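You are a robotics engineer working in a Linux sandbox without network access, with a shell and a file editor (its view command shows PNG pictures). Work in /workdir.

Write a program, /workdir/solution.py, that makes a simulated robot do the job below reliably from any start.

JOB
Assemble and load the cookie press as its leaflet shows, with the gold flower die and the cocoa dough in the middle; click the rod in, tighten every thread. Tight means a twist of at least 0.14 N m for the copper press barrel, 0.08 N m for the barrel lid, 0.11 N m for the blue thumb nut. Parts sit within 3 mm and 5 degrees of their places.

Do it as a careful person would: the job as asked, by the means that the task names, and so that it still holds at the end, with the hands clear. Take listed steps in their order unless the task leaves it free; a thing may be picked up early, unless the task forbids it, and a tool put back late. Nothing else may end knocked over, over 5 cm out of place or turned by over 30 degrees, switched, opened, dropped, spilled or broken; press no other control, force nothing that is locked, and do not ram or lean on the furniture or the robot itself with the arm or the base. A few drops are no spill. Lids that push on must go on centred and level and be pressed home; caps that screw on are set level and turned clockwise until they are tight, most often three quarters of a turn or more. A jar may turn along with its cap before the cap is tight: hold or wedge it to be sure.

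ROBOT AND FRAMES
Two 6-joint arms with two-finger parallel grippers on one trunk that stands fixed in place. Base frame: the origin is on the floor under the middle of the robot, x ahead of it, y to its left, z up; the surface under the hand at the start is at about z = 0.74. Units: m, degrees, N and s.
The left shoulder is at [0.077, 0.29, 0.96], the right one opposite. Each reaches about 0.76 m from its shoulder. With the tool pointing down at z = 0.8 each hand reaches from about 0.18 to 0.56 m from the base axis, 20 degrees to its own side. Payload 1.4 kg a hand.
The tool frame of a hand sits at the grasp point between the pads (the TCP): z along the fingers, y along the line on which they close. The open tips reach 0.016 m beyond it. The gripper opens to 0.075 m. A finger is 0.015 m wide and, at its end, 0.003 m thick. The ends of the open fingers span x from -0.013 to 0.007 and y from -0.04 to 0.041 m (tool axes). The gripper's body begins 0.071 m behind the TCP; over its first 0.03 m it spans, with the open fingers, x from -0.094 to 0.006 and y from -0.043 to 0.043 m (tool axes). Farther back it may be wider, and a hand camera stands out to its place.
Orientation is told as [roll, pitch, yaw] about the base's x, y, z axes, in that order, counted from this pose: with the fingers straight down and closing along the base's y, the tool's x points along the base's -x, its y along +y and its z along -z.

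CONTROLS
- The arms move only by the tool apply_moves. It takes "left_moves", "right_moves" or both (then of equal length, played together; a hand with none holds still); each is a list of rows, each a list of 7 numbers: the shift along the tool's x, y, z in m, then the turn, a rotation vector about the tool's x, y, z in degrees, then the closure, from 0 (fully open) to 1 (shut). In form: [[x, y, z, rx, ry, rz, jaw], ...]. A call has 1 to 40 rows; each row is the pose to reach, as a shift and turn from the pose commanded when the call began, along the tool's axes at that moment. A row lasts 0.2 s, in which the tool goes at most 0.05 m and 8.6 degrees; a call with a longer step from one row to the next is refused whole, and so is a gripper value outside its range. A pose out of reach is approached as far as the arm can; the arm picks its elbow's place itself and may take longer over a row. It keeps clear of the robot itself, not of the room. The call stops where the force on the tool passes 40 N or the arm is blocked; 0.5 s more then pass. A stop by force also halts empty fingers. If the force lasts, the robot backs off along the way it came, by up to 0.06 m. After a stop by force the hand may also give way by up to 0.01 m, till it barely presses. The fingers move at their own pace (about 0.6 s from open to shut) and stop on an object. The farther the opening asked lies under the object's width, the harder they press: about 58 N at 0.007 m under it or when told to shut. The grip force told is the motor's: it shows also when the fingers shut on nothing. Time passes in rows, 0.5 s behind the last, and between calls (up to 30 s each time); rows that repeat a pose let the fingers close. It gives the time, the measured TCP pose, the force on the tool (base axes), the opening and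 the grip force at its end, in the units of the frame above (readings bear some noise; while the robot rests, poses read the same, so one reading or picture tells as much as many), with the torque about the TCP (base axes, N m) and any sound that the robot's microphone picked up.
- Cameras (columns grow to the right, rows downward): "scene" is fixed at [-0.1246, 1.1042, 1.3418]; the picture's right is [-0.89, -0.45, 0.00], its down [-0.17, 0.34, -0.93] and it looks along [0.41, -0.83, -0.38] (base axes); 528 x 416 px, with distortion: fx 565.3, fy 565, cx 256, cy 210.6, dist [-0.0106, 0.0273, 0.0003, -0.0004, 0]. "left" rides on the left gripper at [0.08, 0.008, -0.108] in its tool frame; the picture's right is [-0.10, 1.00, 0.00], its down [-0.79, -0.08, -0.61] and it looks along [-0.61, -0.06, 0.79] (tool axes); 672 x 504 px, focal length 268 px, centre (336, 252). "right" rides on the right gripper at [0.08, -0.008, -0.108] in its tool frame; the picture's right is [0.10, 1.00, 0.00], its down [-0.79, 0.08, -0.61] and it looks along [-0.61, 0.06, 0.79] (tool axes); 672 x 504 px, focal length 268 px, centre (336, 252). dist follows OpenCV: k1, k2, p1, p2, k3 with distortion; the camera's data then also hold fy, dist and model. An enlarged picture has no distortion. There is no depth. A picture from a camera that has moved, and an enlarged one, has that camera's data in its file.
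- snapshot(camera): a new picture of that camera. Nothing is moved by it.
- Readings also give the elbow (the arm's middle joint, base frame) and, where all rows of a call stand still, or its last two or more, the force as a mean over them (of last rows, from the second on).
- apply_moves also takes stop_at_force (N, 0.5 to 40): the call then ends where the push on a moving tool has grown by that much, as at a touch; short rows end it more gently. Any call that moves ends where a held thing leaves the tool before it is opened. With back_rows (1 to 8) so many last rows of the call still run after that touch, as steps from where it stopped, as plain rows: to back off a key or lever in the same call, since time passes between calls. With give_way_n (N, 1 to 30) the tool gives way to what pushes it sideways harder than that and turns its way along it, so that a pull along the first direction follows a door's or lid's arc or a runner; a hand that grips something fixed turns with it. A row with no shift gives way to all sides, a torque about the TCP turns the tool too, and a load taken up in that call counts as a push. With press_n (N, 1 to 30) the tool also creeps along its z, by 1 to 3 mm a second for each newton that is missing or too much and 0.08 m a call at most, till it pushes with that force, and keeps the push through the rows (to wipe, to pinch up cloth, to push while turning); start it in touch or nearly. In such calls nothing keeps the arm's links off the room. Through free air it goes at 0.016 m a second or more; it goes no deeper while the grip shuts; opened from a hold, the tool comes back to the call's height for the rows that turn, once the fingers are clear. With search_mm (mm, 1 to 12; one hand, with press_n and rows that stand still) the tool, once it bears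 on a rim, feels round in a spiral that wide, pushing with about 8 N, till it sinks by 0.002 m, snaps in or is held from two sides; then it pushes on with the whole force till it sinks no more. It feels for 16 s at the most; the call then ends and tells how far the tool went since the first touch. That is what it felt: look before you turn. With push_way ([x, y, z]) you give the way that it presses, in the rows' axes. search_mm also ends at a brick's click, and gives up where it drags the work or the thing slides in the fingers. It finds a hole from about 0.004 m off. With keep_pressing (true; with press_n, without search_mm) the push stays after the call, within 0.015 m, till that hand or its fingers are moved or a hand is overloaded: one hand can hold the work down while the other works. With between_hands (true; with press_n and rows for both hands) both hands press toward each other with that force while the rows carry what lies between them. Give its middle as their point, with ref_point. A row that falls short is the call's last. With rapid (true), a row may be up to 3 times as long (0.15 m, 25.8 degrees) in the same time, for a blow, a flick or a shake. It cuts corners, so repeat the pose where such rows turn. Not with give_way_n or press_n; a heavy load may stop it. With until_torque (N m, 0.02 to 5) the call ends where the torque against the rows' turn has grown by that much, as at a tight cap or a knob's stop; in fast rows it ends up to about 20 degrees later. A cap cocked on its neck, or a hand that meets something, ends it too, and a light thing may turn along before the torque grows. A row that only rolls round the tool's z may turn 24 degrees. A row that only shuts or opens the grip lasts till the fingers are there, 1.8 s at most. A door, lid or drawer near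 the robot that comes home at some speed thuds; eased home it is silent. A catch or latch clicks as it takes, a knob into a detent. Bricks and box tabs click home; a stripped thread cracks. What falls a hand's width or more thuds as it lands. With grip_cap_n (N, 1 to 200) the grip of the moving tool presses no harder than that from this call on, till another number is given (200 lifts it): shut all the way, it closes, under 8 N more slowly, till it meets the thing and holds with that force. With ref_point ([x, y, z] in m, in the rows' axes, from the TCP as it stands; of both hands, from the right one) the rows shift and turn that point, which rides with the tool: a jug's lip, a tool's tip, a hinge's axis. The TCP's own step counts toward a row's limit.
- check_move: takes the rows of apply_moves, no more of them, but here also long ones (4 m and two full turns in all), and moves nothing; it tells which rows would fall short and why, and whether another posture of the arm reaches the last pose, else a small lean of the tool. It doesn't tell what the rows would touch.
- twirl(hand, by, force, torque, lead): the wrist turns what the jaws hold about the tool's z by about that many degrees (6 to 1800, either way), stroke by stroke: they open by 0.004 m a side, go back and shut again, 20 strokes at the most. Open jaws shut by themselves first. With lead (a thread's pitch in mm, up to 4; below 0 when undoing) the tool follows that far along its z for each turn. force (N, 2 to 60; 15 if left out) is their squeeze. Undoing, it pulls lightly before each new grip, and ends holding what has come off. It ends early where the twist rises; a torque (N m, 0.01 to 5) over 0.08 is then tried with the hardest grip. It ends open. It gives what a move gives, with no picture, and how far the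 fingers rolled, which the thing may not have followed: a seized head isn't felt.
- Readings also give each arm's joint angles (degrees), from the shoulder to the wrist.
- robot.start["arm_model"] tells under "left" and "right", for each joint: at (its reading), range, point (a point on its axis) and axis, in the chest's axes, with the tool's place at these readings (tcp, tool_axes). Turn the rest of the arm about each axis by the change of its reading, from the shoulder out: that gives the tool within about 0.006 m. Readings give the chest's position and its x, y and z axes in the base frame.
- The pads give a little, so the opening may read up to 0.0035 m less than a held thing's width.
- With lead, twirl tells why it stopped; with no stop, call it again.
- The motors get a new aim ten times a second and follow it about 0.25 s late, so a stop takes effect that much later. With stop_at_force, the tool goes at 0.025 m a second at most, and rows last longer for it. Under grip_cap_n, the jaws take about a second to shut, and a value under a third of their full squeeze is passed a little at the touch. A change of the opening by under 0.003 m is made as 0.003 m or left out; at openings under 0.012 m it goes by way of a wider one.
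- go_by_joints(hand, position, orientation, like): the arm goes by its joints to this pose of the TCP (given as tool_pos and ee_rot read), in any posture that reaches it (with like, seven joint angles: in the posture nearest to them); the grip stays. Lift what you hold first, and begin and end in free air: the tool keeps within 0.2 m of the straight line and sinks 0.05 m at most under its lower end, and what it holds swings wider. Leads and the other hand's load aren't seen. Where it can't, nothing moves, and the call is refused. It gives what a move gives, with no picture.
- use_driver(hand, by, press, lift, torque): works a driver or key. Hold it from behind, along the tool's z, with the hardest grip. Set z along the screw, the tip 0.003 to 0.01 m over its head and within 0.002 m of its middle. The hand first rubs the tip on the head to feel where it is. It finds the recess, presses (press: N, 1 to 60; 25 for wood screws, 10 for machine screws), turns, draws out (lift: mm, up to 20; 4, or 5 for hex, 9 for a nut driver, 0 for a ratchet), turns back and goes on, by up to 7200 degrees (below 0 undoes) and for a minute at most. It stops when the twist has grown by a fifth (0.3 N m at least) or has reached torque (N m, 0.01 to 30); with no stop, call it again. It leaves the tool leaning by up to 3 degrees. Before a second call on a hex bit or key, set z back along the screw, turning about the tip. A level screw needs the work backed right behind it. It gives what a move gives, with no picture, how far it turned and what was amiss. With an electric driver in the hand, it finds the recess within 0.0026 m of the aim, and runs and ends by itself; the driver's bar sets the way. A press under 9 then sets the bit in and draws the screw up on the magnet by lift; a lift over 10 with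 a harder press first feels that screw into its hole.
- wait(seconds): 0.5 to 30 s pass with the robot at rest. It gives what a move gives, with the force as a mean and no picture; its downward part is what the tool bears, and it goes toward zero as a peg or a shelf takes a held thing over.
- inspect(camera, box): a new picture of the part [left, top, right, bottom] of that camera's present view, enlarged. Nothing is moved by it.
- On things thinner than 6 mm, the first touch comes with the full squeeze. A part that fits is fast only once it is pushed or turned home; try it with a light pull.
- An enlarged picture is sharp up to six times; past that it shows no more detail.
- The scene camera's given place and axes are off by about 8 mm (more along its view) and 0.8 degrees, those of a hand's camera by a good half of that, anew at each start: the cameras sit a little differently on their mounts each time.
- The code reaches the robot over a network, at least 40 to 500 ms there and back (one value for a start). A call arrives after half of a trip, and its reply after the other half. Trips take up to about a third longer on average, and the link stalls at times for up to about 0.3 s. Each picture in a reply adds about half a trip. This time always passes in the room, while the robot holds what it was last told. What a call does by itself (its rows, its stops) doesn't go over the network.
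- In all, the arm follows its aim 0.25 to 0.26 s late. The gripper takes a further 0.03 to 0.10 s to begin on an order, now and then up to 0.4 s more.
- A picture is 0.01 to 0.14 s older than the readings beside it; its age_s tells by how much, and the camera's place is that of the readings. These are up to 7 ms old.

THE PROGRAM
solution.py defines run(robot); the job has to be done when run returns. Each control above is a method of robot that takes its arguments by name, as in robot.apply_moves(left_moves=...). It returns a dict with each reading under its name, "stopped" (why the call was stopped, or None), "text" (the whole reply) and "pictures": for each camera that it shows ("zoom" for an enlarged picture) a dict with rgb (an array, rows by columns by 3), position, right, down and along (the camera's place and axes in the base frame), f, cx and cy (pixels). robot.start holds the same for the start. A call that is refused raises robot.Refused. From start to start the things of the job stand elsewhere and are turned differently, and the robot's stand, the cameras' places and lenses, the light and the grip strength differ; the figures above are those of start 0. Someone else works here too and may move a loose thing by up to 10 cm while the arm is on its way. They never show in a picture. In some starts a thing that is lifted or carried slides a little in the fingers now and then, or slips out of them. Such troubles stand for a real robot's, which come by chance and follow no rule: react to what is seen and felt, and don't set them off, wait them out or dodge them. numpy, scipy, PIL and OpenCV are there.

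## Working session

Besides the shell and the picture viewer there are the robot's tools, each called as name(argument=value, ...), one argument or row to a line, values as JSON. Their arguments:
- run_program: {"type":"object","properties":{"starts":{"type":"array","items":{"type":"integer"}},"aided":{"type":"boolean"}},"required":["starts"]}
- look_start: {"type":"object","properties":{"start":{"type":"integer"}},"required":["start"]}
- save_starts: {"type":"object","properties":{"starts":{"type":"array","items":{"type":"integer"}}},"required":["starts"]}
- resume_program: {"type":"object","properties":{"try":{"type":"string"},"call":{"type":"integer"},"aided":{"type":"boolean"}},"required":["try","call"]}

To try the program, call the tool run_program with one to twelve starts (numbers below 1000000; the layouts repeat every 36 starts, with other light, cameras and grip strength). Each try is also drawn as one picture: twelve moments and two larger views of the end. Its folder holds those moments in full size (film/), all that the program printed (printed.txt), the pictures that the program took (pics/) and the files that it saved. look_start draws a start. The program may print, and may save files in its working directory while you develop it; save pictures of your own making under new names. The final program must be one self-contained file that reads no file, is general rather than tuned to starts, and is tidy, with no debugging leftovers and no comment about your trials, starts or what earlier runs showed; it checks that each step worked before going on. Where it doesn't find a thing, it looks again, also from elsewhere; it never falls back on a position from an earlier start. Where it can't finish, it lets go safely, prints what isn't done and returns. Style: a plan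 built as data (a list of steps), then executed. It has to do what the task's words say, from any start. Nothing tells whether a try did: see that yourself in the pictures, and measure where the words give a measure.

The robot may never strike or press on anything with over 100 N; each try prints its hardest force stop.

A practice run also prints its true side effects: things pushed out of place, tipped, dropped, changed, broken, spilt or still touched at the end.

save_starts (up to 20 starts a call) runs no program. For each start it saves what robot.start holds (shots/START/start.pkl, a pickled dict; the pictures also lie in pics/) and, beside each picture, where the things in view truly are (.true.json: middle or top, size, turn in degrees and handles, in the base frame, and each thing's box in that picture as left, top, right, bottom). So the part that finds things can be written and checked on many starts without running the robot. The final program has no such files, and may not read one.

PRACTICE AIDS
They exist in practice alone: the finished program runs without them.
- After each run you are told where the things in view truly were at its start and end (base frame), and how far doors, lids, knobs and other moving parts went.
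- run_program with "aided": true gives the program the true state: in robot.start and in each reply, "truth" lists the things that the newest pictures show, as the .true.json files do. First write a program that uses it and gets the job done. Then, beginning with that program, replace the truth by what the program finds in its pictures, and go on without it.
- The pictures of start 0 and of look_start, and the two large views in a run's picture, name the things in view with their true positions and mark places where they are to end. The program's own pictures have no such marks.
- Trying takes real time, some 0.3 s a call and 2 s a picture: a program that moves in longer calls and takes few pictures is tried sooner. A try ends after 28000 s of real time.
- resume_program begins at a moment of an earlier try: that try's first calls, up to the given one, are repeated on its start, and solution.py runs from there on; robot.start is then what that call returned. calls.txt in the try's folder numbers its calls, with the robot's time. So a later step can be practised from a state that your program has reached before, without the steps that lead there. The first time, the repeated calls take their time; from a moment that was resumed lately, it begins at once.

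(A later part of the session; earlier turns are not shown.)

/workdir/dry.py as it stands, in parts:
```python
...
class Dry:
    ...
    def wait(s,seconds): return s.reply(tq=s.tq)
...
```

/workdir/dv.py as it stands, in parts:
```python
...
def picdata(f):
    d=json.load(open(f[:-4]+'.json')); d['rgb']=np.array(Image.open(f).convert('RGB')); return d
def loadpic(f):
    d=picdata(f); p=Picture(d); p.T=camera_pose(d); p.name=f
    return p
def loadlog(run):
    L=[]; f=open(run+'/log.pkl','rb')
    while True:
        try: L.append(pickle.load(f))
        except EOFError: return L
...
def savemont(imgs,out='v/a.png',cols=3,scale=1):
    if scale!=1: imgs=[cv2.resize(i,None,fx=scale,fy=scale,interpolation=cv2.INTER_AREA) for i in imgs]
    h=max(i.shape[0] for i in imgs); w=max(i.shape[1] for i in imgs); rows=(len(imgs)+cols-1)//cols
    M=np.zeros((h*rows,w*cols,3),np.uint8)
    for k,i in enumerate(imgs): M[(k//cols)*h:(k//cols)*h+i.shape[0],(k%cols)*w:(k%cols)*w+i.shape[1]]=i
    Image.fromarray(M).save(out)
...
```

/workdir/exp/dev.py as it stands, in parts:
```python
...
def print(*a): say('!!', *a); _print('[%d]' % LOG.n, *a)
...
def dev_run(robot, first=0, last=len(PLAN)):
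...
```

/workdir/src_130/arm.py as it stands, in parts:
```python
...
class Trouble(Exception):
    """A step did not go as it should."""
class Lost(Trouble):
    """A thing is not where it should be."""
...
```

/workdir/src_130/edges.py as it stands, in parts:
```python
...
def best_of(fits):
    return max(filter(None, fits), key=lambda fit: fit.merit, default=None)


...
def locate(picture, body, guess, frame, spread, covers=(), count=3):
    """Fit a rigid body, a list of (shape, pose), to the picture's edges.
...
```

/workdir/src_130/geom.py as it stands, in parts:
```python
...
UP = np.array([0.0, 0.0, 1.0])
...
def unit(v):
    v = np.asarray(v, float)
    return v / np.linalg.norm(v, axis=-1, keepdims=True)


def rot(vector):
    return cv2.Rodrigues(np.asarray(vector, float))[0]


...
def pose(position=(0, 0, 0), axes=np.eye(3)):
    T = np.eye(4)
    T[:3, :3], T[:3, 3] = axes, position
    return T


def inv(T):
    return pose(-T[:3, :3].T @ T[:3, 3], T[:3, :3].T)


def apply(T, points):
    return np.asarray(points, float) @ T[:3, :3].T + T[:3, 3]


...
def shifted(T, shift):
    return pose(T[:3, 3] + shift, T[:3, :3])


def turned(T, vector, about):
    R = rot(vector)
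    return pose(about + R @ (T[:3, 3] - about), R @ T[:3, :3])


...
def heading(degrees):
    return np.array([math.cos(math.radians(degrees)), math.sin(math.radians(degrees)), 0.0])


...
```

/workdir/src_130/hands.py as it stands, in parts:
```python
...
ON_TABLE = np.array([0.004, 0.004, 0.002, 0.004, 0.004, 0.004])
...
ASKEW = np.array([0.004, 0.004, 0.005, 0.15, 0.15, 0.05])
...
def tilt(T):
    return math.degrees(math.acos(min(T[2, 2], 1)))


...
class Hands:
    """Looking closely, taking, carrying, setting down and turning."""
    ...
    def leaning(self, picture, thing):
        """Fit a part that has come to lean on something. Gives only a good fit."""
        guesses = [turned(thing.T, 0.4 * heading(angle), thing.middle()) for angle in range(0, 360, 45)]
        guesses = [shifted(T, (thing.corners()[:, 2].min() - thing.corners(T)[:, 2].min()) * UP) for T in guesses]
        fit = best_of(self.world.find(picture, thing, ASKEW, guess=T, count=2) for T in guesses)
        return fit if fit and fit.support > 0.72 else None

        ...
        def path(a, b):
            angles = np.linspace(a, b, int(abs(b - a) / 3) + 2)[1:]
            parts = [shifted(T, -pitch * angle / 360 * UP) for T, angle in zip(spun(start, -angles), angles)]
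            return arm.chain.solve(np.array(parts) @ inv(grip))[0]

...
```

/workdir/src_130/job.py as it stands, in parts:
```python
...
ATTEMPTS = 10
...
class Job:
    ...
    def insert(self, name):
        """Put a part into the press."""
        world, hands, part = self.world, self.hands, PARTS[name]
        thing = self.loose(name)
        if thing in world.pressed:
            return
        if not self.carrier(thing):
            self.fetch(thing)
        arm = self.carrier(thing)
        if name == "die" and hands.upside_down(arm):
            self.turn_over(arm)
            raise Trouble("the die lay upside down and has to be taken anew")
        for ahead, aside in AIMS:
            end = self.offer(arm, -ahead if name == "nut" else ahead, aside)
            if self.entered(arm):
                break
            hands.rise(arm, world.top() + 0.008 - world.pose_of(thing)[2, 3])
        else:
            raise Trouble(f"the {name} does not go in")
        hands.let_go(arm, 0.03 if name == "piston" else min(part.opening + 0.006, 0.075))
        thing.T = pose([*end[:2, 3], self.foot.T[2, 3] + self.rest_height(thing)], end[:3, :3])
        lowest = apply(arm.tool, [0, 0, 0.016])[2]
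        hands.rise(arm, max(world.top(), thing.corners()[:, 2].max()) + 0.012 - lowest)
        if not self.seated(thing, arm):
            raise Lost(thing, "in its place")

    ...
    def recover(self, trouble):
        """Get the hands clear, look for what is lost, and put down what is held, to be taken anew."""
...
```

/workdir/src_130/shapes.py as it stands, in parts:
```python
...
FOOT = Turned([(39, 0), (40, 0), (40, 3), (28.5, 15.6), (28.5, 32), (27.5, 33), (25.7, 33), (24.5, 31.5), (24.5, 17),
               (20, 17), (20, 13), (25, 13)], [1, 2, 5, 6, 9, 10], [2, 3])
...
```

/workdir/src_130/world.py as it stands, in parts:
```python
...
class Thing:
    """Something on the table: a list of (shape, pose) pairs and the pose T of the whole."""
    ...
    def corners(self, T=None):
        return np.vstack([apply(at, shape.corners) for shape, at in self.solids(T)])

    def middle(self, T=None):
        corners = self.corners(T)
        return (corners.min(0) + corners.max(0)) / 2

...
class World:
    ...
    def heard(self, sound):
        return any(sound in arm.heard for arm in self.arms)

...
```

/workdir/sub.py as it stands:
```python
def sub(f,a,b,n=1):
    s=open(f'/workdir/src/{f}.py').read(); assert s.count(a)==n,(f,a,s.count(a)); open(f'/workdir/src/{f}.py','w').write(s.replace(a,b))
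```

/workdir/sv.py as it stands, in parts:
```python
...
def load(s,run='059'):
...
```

```bash
cd /workdir && cat > t152.py <<'E'
from dv import *
R='runs/130_start204/pics/'
def fitfoot(p,guess,spread,count=2,covers=()):
    f=locate(p,[(FOOT,np.eye(4))],inv(p.T)@guess,inv(p.T)@pose(apply(guess,.0165*UP)),spread,covers,count=count)
    if f: f.T=p.T@f.T
    return f
for name in ('092_zoom','093_zoom','106_zoom','107_zoom'):
    p=loadpic(R+name+'.png')
    # rough place from a wide search
    best=None
    for dx in np.arange(-.03,.031,.015):
      for dy in np.arange(-.03,.031,.015):
        f=fitfoot(p,pose([.451+dx,.297+dy,.746]),[.008,.008,.008,.2,.2,.004],3)
        if f and (best is None or f.support>best.support): best=f
    print(name,'best',round(best.support,2),best.T[:3,3]*1000,'tilt %.1f'%tilt(best.T), best.T[:3,2])
    B=best.T
    up=pose(B[:3,3]-.006*UP)
    f=fitfoot(p,up,ON_TABLE,3); print('  on table',round(f.support,2))
    f=fitfoot(p,up,ON_TABLE*[2.5,2.5,1,1,1,1],3); print('  on table wide',round(f.support,2))
    th=Thing('foot',up)
    for ang in (0.4,0.2,0.12):
        guesses=[turned(th.T,ang*heading(a),th.middle()) for a in range(0,360,45)]
        guesses=[shifted(T,(th.corners()[:,2].min()-th.corners(T)[:,2].min())*UP) for T in guesses]
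        fs=[fitfoot(p,T,ASKEW) for T in guesses]
        print('  lean',ang,np.round([f.support if f else 0 for f in fs],2),np.round([tilt(f.T) if f else 0 for f in fs],0))
E
python3 t152.py
```

```text
092_zoom best 0.58 [453.32 295.5  747.41] tilt 6.3 [-0.02 -0.11  0.99]
  on table 0.3
  on table wide 0.32
  lean 0.4 [0.3  0.25 0.19 0.17 0.19 0.22 0.18 0.21] [19. 21. 22. 22. 23. 19. 21. 21.]
  lean 0.2 [0.69 0.4  0.28 0.25 0.27 0.29 0.28 0.4 ] [ 9.  9. 10.  9.  9. 10.  9. 10.]
  lean 0.12 [0.77 0.51 0.34 0.31 0.29 0.3  0.35 0.43] [9. 6. 6. 6. 7. 5. 6. 7.]
093_zoom best 0.59 [453.36 295.45 747.24] tilt 6.1 [-0.   -0.11  0.99]
  on table 0.32
  on table wide 0.34
  lean 0.4 [0.34 0.27 0.2  0.22 0.22 0.19 0.2  0.23] [18. 21. 22. 19. 22. 20. 20. 21.]
  lean 0.2 [0.68 0.4  0.3  0.27 0.28 0.31 0.28 0.4 ] [ 9.  9. 10. 10.  9. 11. 10. 10.]
  lean 0.12 [0.58 0.56 0.35 0.34 0.3  0.35 0.37 0.58] [6. 6. 6. 5. 7. 4. 5. 7.]
106_zoom best 0.57 [453.13 295.59 747.41] tilt 6.1 [-0.01 -0.11  0.99]
  on table 0.34
  on table wide 0.31
  lean 0.4 [0.28 0.24 0.19 0.17 0.17 0.18 0.19 0.21] [19. 21. 22. 20. 22. 19. 21. 21.]
  lean 0.2 [0.66 0.39 0.26 0.22 0.27 0.28 0.26 0.39] [ 9.  9. 10. 10.  8. 10. 10. 11.]
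  lean 0.12 [0.75 0.47 0.34 0.31 0.28 0.32 0.34 0.42] [9. 7. 6. 5. 7. 4. 6. 7.]
107_zoom best 0.58 [453.04 295.59 747.5 ] tilt 6.2 [-0.   -0.11  0.99]
  on table 0.34
  on table wide 0.34
  lean 0.4 [0.35 0.27 0.22 0.23 0.21 0.24 0.2  0.26] [17. 21. 23. 19. 22. 19. 21. 20.]
  lean 0.2 [0.71 0.4  0.3  0.27 0.29 0.31 0.34 0.41] [ 9. 11. 10. 10.  8. 11.  8. 10.]
  lean 0.12 [0.74 0.54 0.36 0.34 0.31 0.33 0.36 0.46] [9. 7. 6. 5. 7. 3. 5. 6.]
```

```bash
cd /workdir && cat runs/130_start202/printed.txt; sed -n '235,275p' runs/130_start202/calls.txt | tr '\n' ';'; ls runs/130_start202/pics/*.png | tail -16; python3 - <<'E'
from dv import *
fs=sorted(glob.glob('runs/130_start202/pics/*.png'),key=lambda f:int(os.path.basename(f).split('_')[0]))[-9:]
savemont([picdata(f)['rgb'] for f in fs],scale=0.8)
E
```

```text
Stopped: something has broken. Not done: insert cocoa, insert honey, insert piston, insert rod, click rod, insert lid, screw lid, inspect rod, insert handle, insert nut, screw nut, leave press
235 429.9 s apply_moves;236 431.0 s apply_moves;237 432.4 s apply_moves;238 433.4 s apply_moves;239 434.4 s apply_moves;240 435.8 s wait;241 437.2 s apply_moves;242 438.2 s apply_moves;243 439.4 s apply_moves;244 440.7 s wait;245 442.5 s apply_moves;246 442.8 s inspect;247 448.9 s apply_moves;248 449.3 s inspect;249 449.8 s inspect;250 452.4 s apply_moves;251 453.9 s apply_moves;252 454.2 s inspect;253 455.5 s apply_moves;254 455.8 s inspect;255 457.1 s apply_moves;256 458.1 s apply_moves;257 458.4 s inspect;258 460.1 s apply_moves;259 461.5 s apply_moves;260 462.9 s apply_moves;261 464.4 s apply_moves;262 466.0 s apply_moves;263 467.4 s apply_moves;264 468.5 s apply_moves;265 468.8 s inspect;266 470.4 s apply_moves;267 471.6 s apply_moves;268 474.6 s apply_moves;269 475.0 s inspect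;270 475.5 s inspect;271 479.3 s apply_moves;runs/130_start202/pics/206_zoom.png
runs/130_start202/pics/221_zoom.png
runs/130_start202/pics/237_zoom.png
runs/130_start202/pics/259_zoom.png
runs/130_start202/pics/260_zoom.png
runs/130_start202/pics/262_zoom.png
runs/130_start202/pics/267_zoom.png
runs/130_start202/pics/279_zoom.png
runs/130_start202/pics/282_zoom.png
runs/130_start202/pics/283_zoom.png
runs/130_start202/pics/286_zoom.png
runs/130_start202/pics/288_zoom.png
runs/130_start202/pics/291_zoom.png
runs/130_start202/pics/299_zoom.png
runs/130_start202/pics/304_zoom.png
runs/130_start202/pics/305_zoom.png
```

View /workdir/v/a.png

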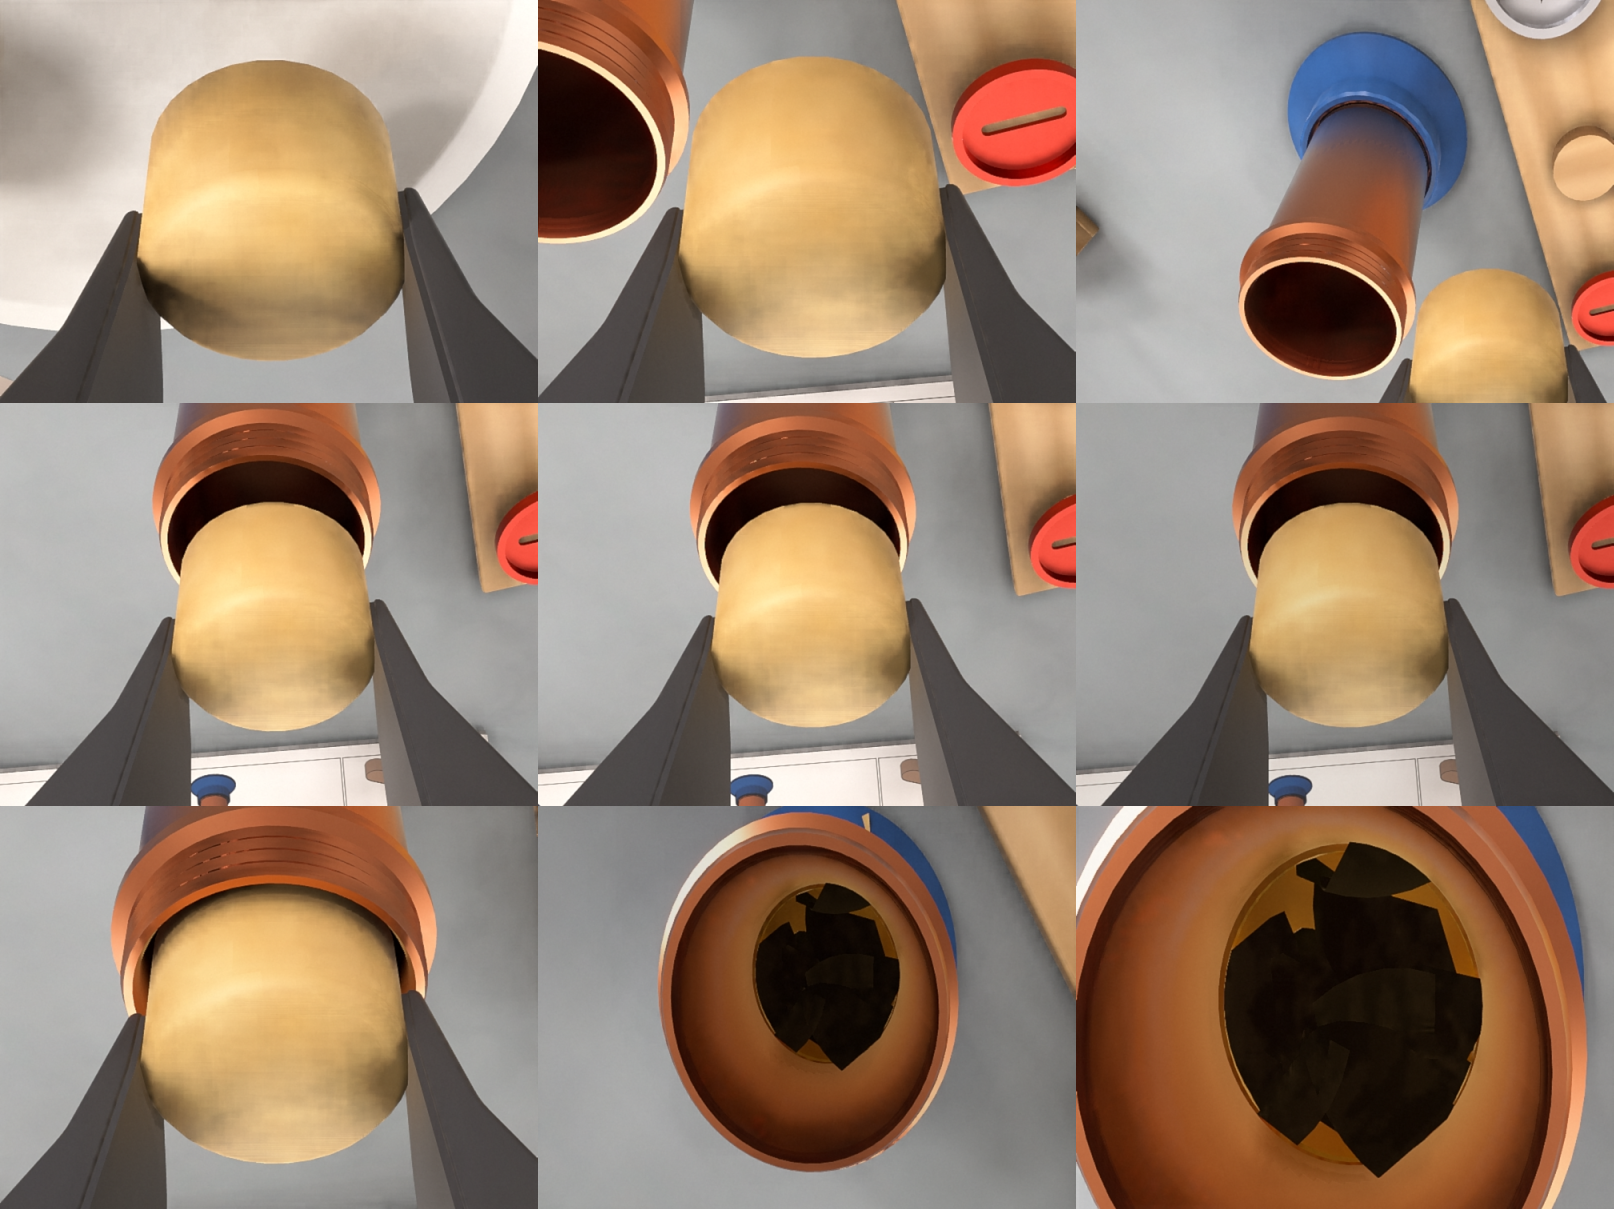

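```bash
cd /workdir && cat exp/r9.py | head -40; echo ------; cat exp/full.py; echo -----; cat mk.py; echo ----; sed -n '/^def dev_run/,$p' exp/dev.py | head -60; sed -n 1,75p src/arm.py
```

```text
def run(robot):
    dev_run(robot, first=10, last=12)
------
def run(robot):
    dev_run(robot)
-----
import sys,base64,zlib
# mk.py exp/file.py [state.pkl]
src=''.join(open(f'/workdir/src/{m}.py').read() for m in open('/workdir/src/ORDER').read().split())
if len(sys.argv)>1:
    src+=open('/workdir/exp/dev.py').read()
    src+='STATE = %r\n'%(base64.b64encode(zlib.compress(open(sys.argv[2],'rb').read())) if len(sys.argv)>2 else None)
    src+=open(sys.argv[1]).read()
compile(src,'solution.py','exec')
open('/workdir/solution.py','w').write(src)
----
def dev_run(robot, first=0, last=len(PLAN)):
    import traceback
    robot = begin(robot)
    job = load_state() if STATE else Job(robot)
    for count, (action, name) in list(enumerate(PLAN))[first:last]:
        try:
            say('== step', count, action, name)
            job.do(action, name)
            save_state(job, '%02d' % (count + 1))
        except (Trouble, robot.Refused):
            say(traceback.format_exc())
            job.give_up()
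            print('Not done from', action, name)
            return job
        except Exception:
            print(traceback.format_exc()[-900:])
            return job
    print('done t %.0f real %.0f' % (LOG.t, time.time() - T0))
    return job


# --- One arm ----------------------------------------------------------------------------------------------------------

TABLE = 0.74
# The hand in its tool frame: solids that hide things from its camera, and balls (x, y, z, radius) that cover it.
FINGER = np.array([(6.5, 0, 15.7), (-4.6, 0, 15.8), (-16.9, 0, 2.2), (-34.6, 0, -24.9), (6.45, 2.5, 15.25),
                   (7.6, 6.6, -13.2), (9.3, 20, -49.7), (6.1, 1.7, 15.8), (7, 0, -50), (-50, 0, -50),
                   (-4.6, 2.5, 15.3), (-45, 18, -50)])
PALM = Block([(x, y, z) for x in (-94, 9) for y in (-50, 50) for z in (-62, -125)])
FINGER_BALLS = np.array([(5, 1.5, 14.5, 1.5), (-3, 1.5, 14.5, 1.5), (4.5, 2, 7, 2.5), (-9, 2, 7, 2), (4, 2.5, -2, 3),
                         (-17, 2, -2, 2.5), (4, 3.5, -15, 4), (-12, 3.5, -15, 4), (-27, 3, -15, 4), (1, 7, -32, 7),
                         (-22, 7, -32, 7), (-44, 5, -32, 6), (-3, 11, -52, 11), (-35, 11, -52, 11), (-62, 8, -48, 9),
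                         (-92, 8, -58, 9)]) / 1000
HAND_BALLS = np.array([(x, y, -86, 15) for x in (-9, -44, -79) for y in (-28, 0, 28)]
                      + [(-44, 0, -122, 32), (-44, 0, -160, 34), (15, 0, -118, 14), (50, 0, -122, 14),
                         (88, 0, -121, 24)]) / 1000
# For each joint: how far it trails its aim, how unevenly it starts, the least move worth making, and N m per radian.
FRICTION = np.radians([0.2, 0.8, 0.5, 0.2, 0.22, 0.22])
SCATTER = np.radians([0.06, 0.17, 0.3, 0.13, 0.05, 0.1])
SLACK = np.radians([0.12, 0, 0, 0, 0.2, 0.4])
STIFFNESS = np.array([80, 80, 80, 10, 10, 10])
FULL_GRIP = 200
ROW = 0.048, 8.4  # The longest shift and turn of a row.
FLICK = 0.14


class Trouble(Exception):
    """A step did not go as it should."""


class Lost(Trouble):
    """A thing is not where it should be."""

    def __init__(self, thing, where):
        super().__init__(f"the {thing.name} is not {where}")
        self.thing = thing


class Arm:
    """One arm with its camera. Joint angles q and poses are true ones: the readings plus the offsets found."""

    def __init__(self, robot, side):
        start = robot.start
        self.robot, self.side = robot, side
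        self.sign = 1 if side == "left" else -1
        chest = pose(start["chest position"], np.array(start["chest axes"]).T)
        self.chain = self.told = Chain(start["arm_model"][side], chest)
        self.base = self.chain.points[0] * [1, 1, 0]
        self.offsets, self.errors, self.heard = np.zeros(6), np.zeros(14), ""
        self.note(start)
        along, right = unit([-0.6095, -0.06 * self.sign, 0.7905]), unit([-0.098 * self.sign, 0.9952, 0])
        self.told_mount = camera_pose({"position": [0.0798, 0.008 * self.sign, -0.1077], "right": right,
                                       "down": np.cross(along, right), "along": along})
        self.mount = self.seen_mount = self.told_mount
        self.aim, self.adrift = self.reading, False
        self.friction, self.sag, self.way = FRICTION.copy(), np.zeros(6), np.zeros(6)
        self.doubt = np.array([np.diag([0.004, 0.25 * friction]) ** 2 for friction in FRICTION])
        self.jaw, self.held, self.strained, self.anchored = 0.0, None, False, False
        self.fingers = [Block(FINGER * [1, s, 1]) for s in (-1, 1)]

    def note(self, reply):
        """Take over this arm's readings from a reply."""
        told = {key[len(self.side) + 1:]: value for key, value in reply.items() if key.startswith(self.side + "_")}
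        self.reading = self.told.solve(pose(told["tool_pos"], hand_axes(*told["ee_rot"][::-1])))[0]
        self.width, self.squeeze = told["width"], told["grasp_force"]
        self.force, self.torque = np.array(told.get("mean force", told["ft_force"])), np.array(told["torque"])
        short = self.side + " hand out of reach" in reply["text"]
        self.stopped = reply["stopped"] or ("out of reach" if short else None)
        self.heard += " ".join(line for line in reply["text"].splitlines() if "heard" in line)

    @property
    def q(self):
        return self.reading + self.offsets
```

```bash
cd /workdir && cat > t153.py <<'E'
from dv import *
R='runs/130_start204/pics/'
def fitfoot(p,guess,spread,count=2,covers=()):
    f=locate(p,[(FOOT,np.eye(4))],inv(p.T)@guess,inv(p.T)@pose(apply(guess,.0165*UP)),spread,covers,count=count)
    if f: f.T=p.T@f.T
    return f
rng=np.random.default_rng(0)
for name in ('092_zoom','093_zoom','106_zoom','107_zoom'):
    p=loadpic(R+name+'.png')
    for trial in range(4):
        th=Thing('foot',pose(np.array([.4533,.2955,.7414])+rng.normal(0,.003,3)*[1,1,.3]))
        t0=time.time()
        guesses=[turned(th.T,lean*heading(a+trial*11),th.middle()) for lean,step in ((.13,45),(.26,30),(.4,24)) for a in range(0,360,step)]
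        guesses=[shifted(T,(th.corners()[:,2].min()-th.corners(T)[:,2].min())*UP) for T in guesses]
        f=best_of(fitfoot(p,T,ASKEW) for T in guesses)
        out=[(round(f.support,2),round(tilt(f.T),1))]
        for _ in range(4):
            f=fitfoot(p,f.T,ASKEW,1); out.append((round(f.support,2),round(tilt(f.T),1)))
        print(name,[(float(a),b) for a,b in out],f.T[:3,3]*1000,'%.1f s'%(time.time()-t0))
E
python3 t153.py; sed -n '/^class Fit/,/^def /p;/^def best_of/,/^def /p' src/edges.py
```

```text
092_zoom [(0.77, 8.7), (0.77, 8.7), (0.77, 8.7), (0.77, 8.7), (0.77, 8.7)] [453.22 295.89 747.59] 2.1 s
092_zoom [(0.77, 8.7), (0.77, 8.7), (0.77, 8.7), (0.77, 8.7), (0.77, 8.7)] [453.22 295.89 747.58] 2.2 s
092_zoom [(0.76, 8.7), (0.77, 8.7), (0.77, 8.7), (0.77, 8.7), (0.77, 8.7)] [453.22 295.89 747.58] 2.4 s
092_zoom [(0.57, 6.9), (0.58, 6.6), (0.58, 6.5), (0.58, 6.4), (0.58, 6.4)] [453.31 295.54 747.43] 2.4 s
093_zoom [(0.75, 8.8), (0.75, 8.8), (0.75, 8.8), (0.75, 8.8), (0.75, 8.8)] [453.26 295.95 747.56] 2.0 s
093_zoom [(0.58, 6.9), (0.59, 6.6), (0.59, 6.6), (0.59, 6.6), (0.59, 6.6)] [453.34 295.61 747.46] 2.0 s
093_zoom [(0.59, 6.7), (0.59, 6.6), (0.59, 6.6), (0.59, 6.6), (0.59, 6.6)] [453.34 295.62 747.46] 2.0 s
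093_zoom [(0.75, 8.8), (0.75, 8.8), (0.75, 8.8), (0.75, 8.8), (0.75, 8.8)] [453.26 295.94 747.55] 1.9 s
106_zoom [(0.75, 8.7), (0.75, 8.7), (0.75, 8.7), (0.75, 8.7), (0.76, 8.7)] [453.03 296.06 747.68] 2.1 s
106_zoom [(0.75, 8.7), (0.75, 8.7), (0.75, 8.7), (0.75, 8.7), (0.75, 8.7)] [453.03 296.06 747.68] 2.1 s
106_zoom [(0.76, 8.7), (0.75, 8.7), (0.76, 8.7), (0.76, 8.7), (0.75, 8.7)] [453.03 296.06 747.68] 2.1 s
106_zoom [(0.76, 8.7), (0.76, 8.7), (0.76, 8.7), (0.76, 8.7), (0.76, 8.7)] [453.03 296.06 747.68] 2.1 s
107_zoom [(0.62, 10.1), (0.74, 8.8), (0.74, 8.8), (0.75, 8.8), (0.74, 8.8)] [452.94 296.06 747.81] 1.9 s
107_zoom [(0.74, 8.8), (0.74, 8.8), (0.74, 8.8), (0.75, 8.8), (0.74, 8.8)] [452.94 296.06 747.8 ] 1.9 s
107_zoom [(0.59, 6.9), (0.59, 6.7), (0.59, 6.7), (0.59, 6.7), (0.59, 6.7)] [453.01 295.79 747.75] 1.9 s
107_zoom [(0.74, 8.8), (0.74, 8.8), (0.74, 8.8), (0.74, 8.8), (0.74, 8.8)] [452.94 296.07 747.81] 2.0 s
class Fit:
    """A pose found in a picture. support is the share of the expected edges that are there."""

    def __init__(self, T, support, seen, doubt):
        self.T, self.support, self.seen, self.doubt = T, support, seen, doubt
        self.merit = support - 0.006 * doubt


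def best_of(fits):
def best_of(fits):
    return max(filter(None, fits), key=lambda fit: fit.merit, default=None)


def likely_shifts(picture, solids, edges, frame, spread, count):
```

```bash
cd /workdir && python3 - <<'E'
from sub import sub
sub('hands','''        else:
            fit = thing not in self.world.pressed and self.leaning(picture, thing) or fit
        if fit is None or fit.support < least:
            raise Lost(thing, "where it was")
        if thing.name == "foot":
''','''        else:
            enough = 0.72 if fit and fit.support >= least else 0.6
            fit = thing not in self.world.pressed and self.leaning(picture, thing, enough) or fit
        if fit is None or fit.support < least:
            raise Lost(thing, "where it was")
        if thing.name == "foot" and tilt(fit.T) < 3:
''')
sub('hands','''    def leaning(self, picture, thing):
        """Fit a part that has come to lean on something. Gives only a good fit."""
        guesses = [turned(thing.T, 0.4 * heading(angle), thing.middle()) for angle in range(0, 360, 45)]
        guesses = [shifted(T, (thing.corners()[:, 2].min() - thing.corners(T)[:, 2].min()) * UP) for T in guesses]
        fit = best_of(self.world.find(picture, thing, ASKEW, guess=T, count=2) for T in guesses)
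        return fit if fit and fit.support > 0.72 else None
''','''    def leaning(self, picture, thing, enough):
        """Fit a part that has come to lean on something, coarsely and then finely. Gives only a good fit."""
        fit = None
        for leans in ((0.13, 0.26, 0.4), (0.05,)):
            last = fit.T if fit else thing.T
            turns = [lean * heading(angle) for lean in leans for angle in range(0, 360, 30)]
            guesses = [turned(last, turn, thing.middle(last)) for turn in turns]
            ground = thing.corners(last)[:, 2].min()
            guesses = [shifted(T, (ground - thing.corners(T)[:, 2].min()) * UP) for T in guesses]
            fit = best_of([fit] + [self.world.find(picture, thing, ASKEW, guess=T, count=2) for T in guesses])
        return fit if fit and fit.support > enough else None
''')
sub('job','''        for _ in range(ATTEMPTS):
            if self.world.heard("crash"):
                raise Trouble("something has broken")
            try:
                if trouble:
                    self.recover(trouble)
                return getattr(self, action)(name)
            except (Trouble, self.world.robot.Refused) as error:
                print(f"{action} {name}: {error}")
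                trouble = error
        raise trouble
''','''        for _ in range(ATTEMPTS):
            try:
                if trouble:
                    self.recover(trouble)
                getattr(self, action)(name)
                trouble = None
            except (Trouble, self.world.robot.Refused) as error:
                print(f"{action} {name}: {error}")
                trouble = error
            if self.world.heard("crash"):
                raise Trouble("something has broken")
            if trouble is None:
                return
        raise trouble
''')
E
cat > t154.py <<'E'
from dv import *
R='runs/130_start204/pics/'
class W:
    def find(s,p,thing,spread,guess=None,count=3):
        f=locate(p,thing.body,inv(p.T)@guess,inv(p.T)@pose(thing.middle(guess)),spread,(),count)
        if f: f.T=p.T@f.T
        return f
h=Hands(W()); rng=np.random.default_rng(0)
for name in ('092_zoom','093_zoom','106_zoom','107_zoom'):
    p=loadpic(R+name+'.png'); out=[]
    for trial in range(5):
        th=Thing('foot',pose(np.array([.4533,.2955,.7414])+rng.normal(0,.003,3)*[1,1,.3],rot([0,0,trial*.2])))
        f=h.leaning(p,th,0.6); out.append((float(round(f.support,2)),round(tilt(f.T),1)) if f else None)
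    print(name,out)
# a level foot, and the bare table beside it
p=loadpic(R+'068_zoom.png')
c=p.T[:3,3]+p.T[:3,:3]@unit(np.r_[(np.array([336,252])-p.centre)/p.f,1])*0.15
fs=[W().find(p,Thing('foot'),[.01,.01,.006,.004,.004,.004],guess=pose([c[0]+dx,c[1]+dy,.74])) for dx in (-.02,0,.02) for dy in (-.02,0,.02)]
b=max(filter(None,fs),key=lambda f:f.support); print('level',b.support,b.T[:3,3])
f=h.leaning(p,Thing('foot',b.T),0); print('leaning on level foot',f.support,tilt(f.T))
for nm in ('nut','piston','honey','lid'):
    f=h.leaning(p,Thing(nm,b.T),0); print(nm,'in its place',f and round(f.support,2))
E
python3 t154.py; sed -n '/^def begin/,/^def /p' exp/dev.py; ls shots | tr '\n' ' '
```

```text
092_zoom [(0.77, 8.7), (0.78, 8.7), (0.78, 8.7), (0.78, 8.7), (0.77, 8.7)]
093_zoom [(0.75, 8.8), (0.75, 8.8), (0.75, 8.8), (0.75, 8.8), (0.75, 8.8)]
106_zoom [(0.76, 8.7), (0.76, 8.7), (0.75, 8.7), (0.76, 8.8), (0.76, 8.7)]
107_zoom [(0.74, 8.8), (0.75, 8.9), (0.75, 8.8), (0.75, 8.8), (0.75, 8.8)]
level 0.808912228893424 [0.51 0.25 0.74]
leaning on level foot 0.8293323746576524 1.131031396122567
nut in its place 0.51
piston in its place 0.33
honey in its place 0.58
lid in its place 0.39
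def begin(robot):
    global LOG, T0
    LOG = Logged(robot); T0 = time.time()
    return LOG
_send = Arm.send
def send(self, aims, **options):
0 1 10 11 12 13 14 15 16 17 18 19 2 20 21 22 23 24 25 26 27 28 29 3 30 31 32 33 34 35 4 5 6 7 8 9 
```

save_starts(
  starts=[204],
)

```text
shots/204: start.pkl, pics/000_scene.true.json, pics/000_right.true.json, pics/000_left.true.json
```

```bash
cd /workdir && python3 - <<'E'
from sub import sub
sub('hands','enough = 0.72 if fit and fit.support >= least else 0.6\n','enough = 0.72 if fit and fit.support >= least else 0.65\n')
import pickle, numpy as np
s=pickle.load(open('shots/204/start.pkl','rb'))
def plain(x):
    if isinstance(x,dict): return {k:plain(v) for k,v in x.items()}
    if isinstance(x,(list,tuple,np.ndarray)): return [plain(v) for v in x]
    if isinstance(x,np.generic): return x.item()
    return x
keep={k:plain(s[k]) for k in ('arm_model','chest position','chest axes')}
open('exp/r204.py','w').write('''KEEP = %r
class Again:
    def __init__(self, robot):
        self.robot = robot
        pictures = {side: robot.snapshot(camera=side)["pictures"][side] for side in ("left", "right")}
        self.start = {**KEEP, **robot.wait(seconds=0.5), "pictures": pictures}
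    def __getattr__(self, name):
        return getattr(self.robot, name)
def run(robot):
    dev_run(Again(robot), first=0, last=3)
'''%keep)
E
sed -n '/^class Logged/,/^def begin/p' exp/dev.py; python3 mk.py exp/r204.py && awk 'length>120' src/*.py; python3 unused.py
```

```text
class Logged:
    def __init__(self, robot):
        self._r = robot; self.Refused = robot.Refused; self.start = robot.start
        self._f = open('log.pkl', 'wb'); self.n = 0; self.t = 0; self.truth = robot.start.get('truth')
        self._put('start', {}, robot.start)
    def _put(self, name, kw, r):
        r = dict(r); r['pictures'] = {k: {a: b for a, b in v.items() if a != 'rgb'} for k, v in (r.get('pictures') or {}).items()}
        pickle.dump((self.n, name, kw, r), self._f); self._f.flush()
    def note(self, tag, data):
        pickle.dump((self.n, 'note', tag, data), self._f); self._f.flush()
    def __getattr__(self, name):
        f = getattr(self._r, name)
        def call(**kw):
            t0 = time.time(); r = f(**kw); r['real'] = time.time() - t0; self.n += 1; self.t = r.get('t', self.t); self._put(name, kw, r); [say('  HEARD', l) for l in r['text'].splitlines() if 'heard' in l]; r['stopped'] and say('  STOPPED', r['stopped']); self.truth = r.get('truth', self.truth); return r
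        return call
def say(*a):
    with open('trace.txt', 'a') as f: _print('[%d]' % LOG.n, *a, file=f)
_print = print
def print(*a): say('!!', *a); _print('[%d]' % LOG.n, *a)
NAMES = {'cookie press foot': 'foot', 'flower die': 'die', 'star die': 'other die', 'ribbon die': 'other die', 'honey dough round': 'honey',
         'cocoa dough round': 'cocoa', 'press piston': 'piston', 'press handle': 'handle', 'copper press barrel': 'barrel', 'piston rod': 'rod',
         'barrel lid': 'lid', 'blue thumb nut': 'nut', 'dough plate': 'plate', 'rod holder': 'rod holder', 'die holder': 'die holder'}
def true_things(truth):
    out = []; had = set()
    for t in truth:
        n = NAMES.get(t['name']); key = (t['name'], tuple(t['centre']))
        if not n or key in had: continue
        had.add(key)
        th = Thing(n); c = np.array(t['centre']); R = rot(UP * math.radians(t['yaw']))
        if n == 'barrel':
            R = R @ rot(UP * math.pi) @ rot([0, math.radians(88.5), 0]); th.T = pose([c[0], c[1], 0.7652] - 0.056 * R[:, 2], R)
        else:
            z = {'die': .76, 'other die': .76, 'honey': .7437, 'cocoa': .7437, 'rod': .748}.get(n, .74)
            th.T = pose([c[0], c[1], z], R @ rot(UP * math.pi / 2) if n == 'die holder' else R)
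        out.append(th)
    return out
def tell_truth(*names):
    LOG.snapshot(camera='scene')
    for t in LOG.truth or []:
        if NAMES.get(t['name']) in names: say('   true', NAMES[t['name']], t['centre'], 'yaw', t['yaw'], 'tilt', t.get('tilt'), t.get('foot_top_z'))
def draw(pic, solids, covers=(), img=None, col=(255, 0, 255)):
    img = pic.rgb.copy() if img is None else img
    o, P, t = visible_edges(pic, solids, covers, spacing=6)
    if len(o):
        for x, y in edge_pixels(pic, [T for _, T in solids], o, P, t)[0]: cv2.circle(img, (int(x * 16), int(y * 16)), 14, col, -1, cv2.LINE_AA, 4)
    return img
_find = World.find
def find(self, picture, thing, spread, *a, **kw):
    guess = kw.get('guess'); guess = self.pose_of(thing) if guess is None else guess
    fit = _find(self, picture, thing, spread, *a, **kw)
    if not hasattr(picture, 'n'): picture.n = LOG.n
    LOG.note('find', dict(n=picture.n, name=thing.name, C=picture.T, guess=guess, T=fit and fit.T, support=fit and fit.support, tool=picture.arm.tool, side=picture.arm.side, width=picture.arm.width, spread=spread))
    if fit and picture.zoom > 1.05 and not (kw.get('only') or len(a) > 3):
        picture.drawn = draw(picture, thing.solids(inv(picture.T) @ fit.T), self.covers(picture, thing), getattr(picture, 'drawn', None), (0, 255, 0) if thing.grip is not None else (255, 0, 255))
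        cv2.imwrite('fit_%03d.jpg' % picture.n, picture.drawn[..., ::-1])
        if VERBOSE: say('  find', thing.name, 'sup %.2f seen %.0f' % (fit.support, fit.seen * 1000), 'shift', (thing.middle(fit.T) - thing.middle(guess)) * 1000, 'turn', np.degrees(rotvec(fit.T[:3, :3] @ guess[:3, :3].T)))
    return fit
World.find = find
VERBOSE = True
class Saver(pickle.Pickler):
    def persistent_id(self, o):
        if isinstance(o, Logged): return ('robot',)
        if isinstance(o, (Turned, Block, Part)) :
            for k, v in globals().items():
                if v is o: return ('global', k)
            for k, v in PARTS.items():
                if v is o: return ('part', k)
        if isinstance(o, Picture): return ('none',)
        if isinstance(o, type) and globals().get(o.__name__) is o and o.__module__ == World.__module__: return ('global', o.__name__)
class Loader(pickle.Unpickler):
    def persistent_load(self, p):
        return LOG if p[0] == 'robot' else None if p[0] == 'none' else PARTS[p[1]] if p[0] == 'part' else globals()[p[1]]
def save_state(job, tag):
    with open('state_%s.pkl' % tag, 'wb') as f: Saver(f, 2).dump((LOG.n, job))
    say('== state', tag, 't %.0f real %.0f s' % (LOG.t, time.time() - T0))
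def load_state():
    import io
    n, job = Loader(io.BytesIO(zlib.decompress(base64.b64decode(STATE)))).load(); LOG.n = n
    job.__dict__.setdefault('lost', None); job.__dict__.setdefault('holds', 0); job.__dict__.setdefault('square', None); job.world.__dict__.setdefault('shunned', [])
    return job
def begin(robot):
unused: ['run', 'true_things', 'tell_truth', 'survey', 'insert', 'click', 'screw', 'persistent_id', 'persistent_load']
blue {'light'}
wooden {'light'}
begin {'T0'}
outline {'eye'}
hides {'eye'}
no doc: ['Logged', 'true_things', 'find', 'Saver', 'dev_run', 'Again', 'outline', 'hides', 'persistent_id', 'errors']
long: [('locate', 37), ('follow', 31), ('calibrate', 37), ('take_stock', 31), ('choose_site', 36), ('line_up', 34)]
```

resume_program(
  try="130_start204",
  call=70,
)

```text
start 204: the program ran to its end; ended at 464 s after 111 calls; force stops 0; side effects: none; picture: runs/132_start204/film.png
truly, at the start (base frame, m): cookie press foot middle [0.507, 0.255, 0.756], turned -81.0 degrees; flower die middle [0.524, 0.364, 0.763], turned -88.0 degrees; honey dough round middle [0.46, 0.034, 0.759], turned -87.0 degrees; cocoa dough round middle [0.397, 0.066, 0.759], turned -87.0 degrees; honey dough round middle [0.401, -0.005, 0.759], turned -87.0 degrees; press piston middle [0.611, 0.2, 0.753], turned 162.0 degrees; press handle middle [0.622, 0.039, 0.746], turned 0.0 degrees; copper press barrel middle [0.437, 0.498, 0.765], turned 132.0 degrees; piston rod middle [0.553, 0.102, 0.795], turned -95.0 degrees; barrel lid middle [0.313, 0.233, 0.751], turned -53.0 degrees; blue thumb nut middle [0.277, 0.046, 0.748], turned 170.0 degrees; dough plate middle [0.419, 0.031, 0.746], turned -87.0 degrees; star die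 middle [0.445, 0.361, 0.763], turned -88.0 degrees; sugar bee middle [0.545, 0.61, 0.764], turned 0.0 degrees; die holder middle [0.524, 0.364, 0.75], turned -88.0 degrees; sugar flower middle [0.545, 0.655, 0.762], turned 0.0 degrees
truly, at the end (base frame, m): cookie press foot middle [0.351, 0.33, 0.756], turned -4.0 degrees; flower die middle [0.351, 0.33, 0.76], turned -136.0 degrees; honey dough round middle [0.46, 0.034, 0.759], turned -87.0 degrees; cocoa dough round middle [0.397, 0.066, 0.759], turned -87.0 degrees; honey dough round middle [0.401, -0.005, 0.759], turned -87.0 degrees; press piston middle [0.611, 0.2, 0.753], turned 162.0 degrees; press handle middle [0.622, 0.039, 0.746], turned 0.0 degrees; copper press barrel middle [0.437, 0.498, 0.765], turned 132.0 degrees; piston rod middle [0.553, 0.102, 0.795], turned -95.0 degrees; barrel lid middle [0.313, 0.233, 0.751], turned -53.0 degrees; blue thumb nut middle [0.277, 0.046, 0.748], turned 170.0 degrees; star die middle [0.445, 0.362, 0.763], turned -87.0 degrees; die holder middle [0.524, 0.365, 0.75], turned -88.0 degrees; ribbon die middle [0.604, 0.367, 0.763], turned -88.0 degrees; rod holder middle [0.553, 0.102, 0.756], turned -95.0 degrees; dough plate middle [0.419, 0.031, 0.746], turned -87.0 degrees
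[108] done t 462 real 170
```

```bash
cd /workdir && grep -n "find foot" runs/132_start204/trace.txt | awk '{print}' | sort -t' ' -k7,7nr | head -3; grep -n "find foot" runs/132_start204/trace.txt | wc -l; grep -v "find " runs/132_start204/trace.txt | grep -E "==|!!|HEARD|STOPPED" | head; python3 - <<'E'
from dv import *
L=loadlog('runs/132_start204')
best={}
for n,kind,tag,d in L:
    if kind=='note' and tag=='find' and d['name']=='foot' and d['support'] and n>45:
        if d['n'] not in best or d['support']>best[d['n']]['support']: best[d['n']]=d
for n,d in list(best.items())[:12]: print(n,'sup %.2f tilt %.1f'%(d['support'],tilt(d['T'])),d['T'][:3,3]*1000)
E
python3 mk.py && awk 'length>120' src/*.py; python3 unused.py; python3 dry.py 0 1 2>&1 | tail -5; diff <(cat final_130.py) solution.py
```

```text
56:[63]   find foot sup 0.85 seen 663 shift [ 0.03 -0.49  0.2 ] turn [-0.12  0.13  0.02]
69:[89]   find foot sup 0.83 seen 643 shift [-0.01  0.75 -0.23] turn [ 0.05 -0.06 -0.  ]
83:[107]   find foot sup 0.82 seen 541 shift [-0.49  0.12  0.52] turn [-0.11  0.06  0.  ]
56
[0] == step 0 survey table
[50] == state 01 t 346 real 86 s
[50] == step 1 stand foot
[74] == state 02 t 411 real 129 s
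[74] == step 2 insert die
[108] == state 03 t 462 real 170 s
[108] !! done t 462 real 170
50 sup 0.78 tilt 5.4 [449.47 295.58 723.41]
52 sup 0.32 tilt 0.1 [448.61 304.86 741.03]
53 sup 0.78 tilt 8.0 [447.95 306.7  744.15]
57 sup 0.79 tilt 7.8 [447.56 308.09 743.53]
63 sup 0.85 tilt 7.9 [448.05 307.64 769.18]
65 sup 0.81 tilt 0.1 [347.71 336.7  771.21]
74 sup 0.79 tilt 0.4 [347.09 337.24 738.94]
89 sup 0.83 tilt 0.4 [346.98 338.01 738.95]
107 sup 0.82 tilt 0.4 [347.25 335.7  738.84]
unused: ['run', 'survey', 'insert', 'click', 'screw']
blue {'light'}
wooden {'light'}
outline {'eye'}
hides {'eye'}
no doc: ['outline', 'hides', 'errors']
long: [('locate', 37), ('follow', 31), ('calibrate', 37), ('take_stock', 31), ('choose_site', 36), ('line_up', 34)]
0 9s 866 1233 foo:L0/2 l@0.37,0.24 die:L0/3 bar:L38/14 <235> hon:L0/4 coc:L0/3 hon:L10/4 pis:L0/2 rod:L27/5 lid:L20/4 <245> han:L10/4 nut:L10/3 <150> 
1 9s 940 1374 foo:L45/13 l@0.36,0.17 die:L0/3 bar:L35/22 bar:L39/15 <235> hon:R0/6 hon:L0/2 coc:L20/5 hon:R0/6 hon:L0/2 pis:L10/2 rod:R34/8 lid:L10/3 <245> han:L10/4 nut:L10/3 <135> 
1816c1816,1817
<             fit = thing not in self.world.pressed and self.leaning(picture, thing) or fit
---
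>             enough = 0.72 if fit and fit.support >= least else 0.65
>             fit = thing not in self.world.pressed and self.leaning(picture, thing, enough) or fit
1819c1820
<         if thing.name == "foot":
---
>         if thing.name == "foot" and tilt(fit.T) < 3:
1825,1830c1826,1836
<     def leaning(self, picture, thing):
<         """Fit a part that has come to lean on something. Gives only a good fit."""
<         guesses = [turned(thing.T, 0.4 * heading(angle), thing.middle()) for angle in range(0, 360, 45)]
<         guesses = [shifted(T, (thing.corners()[:, 2].min() - thing.corners(T)[:, 2].min()) * UP) for T in guesses]
<         fit = best_of(self.world.find(picture, thing, ASKEW, guess=T, count=2) for T in guesses)
<         return fit if fit and fit.support > 0.72 else None
---
>     def leaning(self, picture, thing, enough):
>         """Fit a part that has come to lean on something, coarsely and then finely. Gives only a good fit."""
>         fit = None
>         for leans in ((0.13, 0.26, 0.4), (0.05,)):
>             last = fit.T if fit else thing.T
>             turns = [lean * heading(angle) for lean in leans for angle in range(0, 360, 30)]
>             guesses = [turned(last, turn, thing.middle(last)) for turn in turns]
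>             ground = thing.corners(last)[:, 2].min()
>             guesses = [shifted(T, (ground - thing.corners(T)[:, 2].min()) * UP) for T in guesses]
>             fit = best_of([fit] + [self.world.find(picture, thing, ASKEW, guess=T, count=2) for T in guesses])
>         return fit if fit and fit.support > enough else None
2151,2152d2156
<             if self.world.heard("crash"):
<                 raise Trouble("something has broken")
2156c2160,2161
<                 return getattr(self, action)(name)
---
>                 getattr(self, action)(name)
>                 trouble = None
2159a2165,2168
>             if self.world.heard("crash"):
>                 raise Trouble("something has broken")
>             if trouble is None:
>                 return
```

```bash
cd /workdir && cp solution.py final_133.py && rm -rf src_133 && cp -r src src_133
```

```text
(no output)
```

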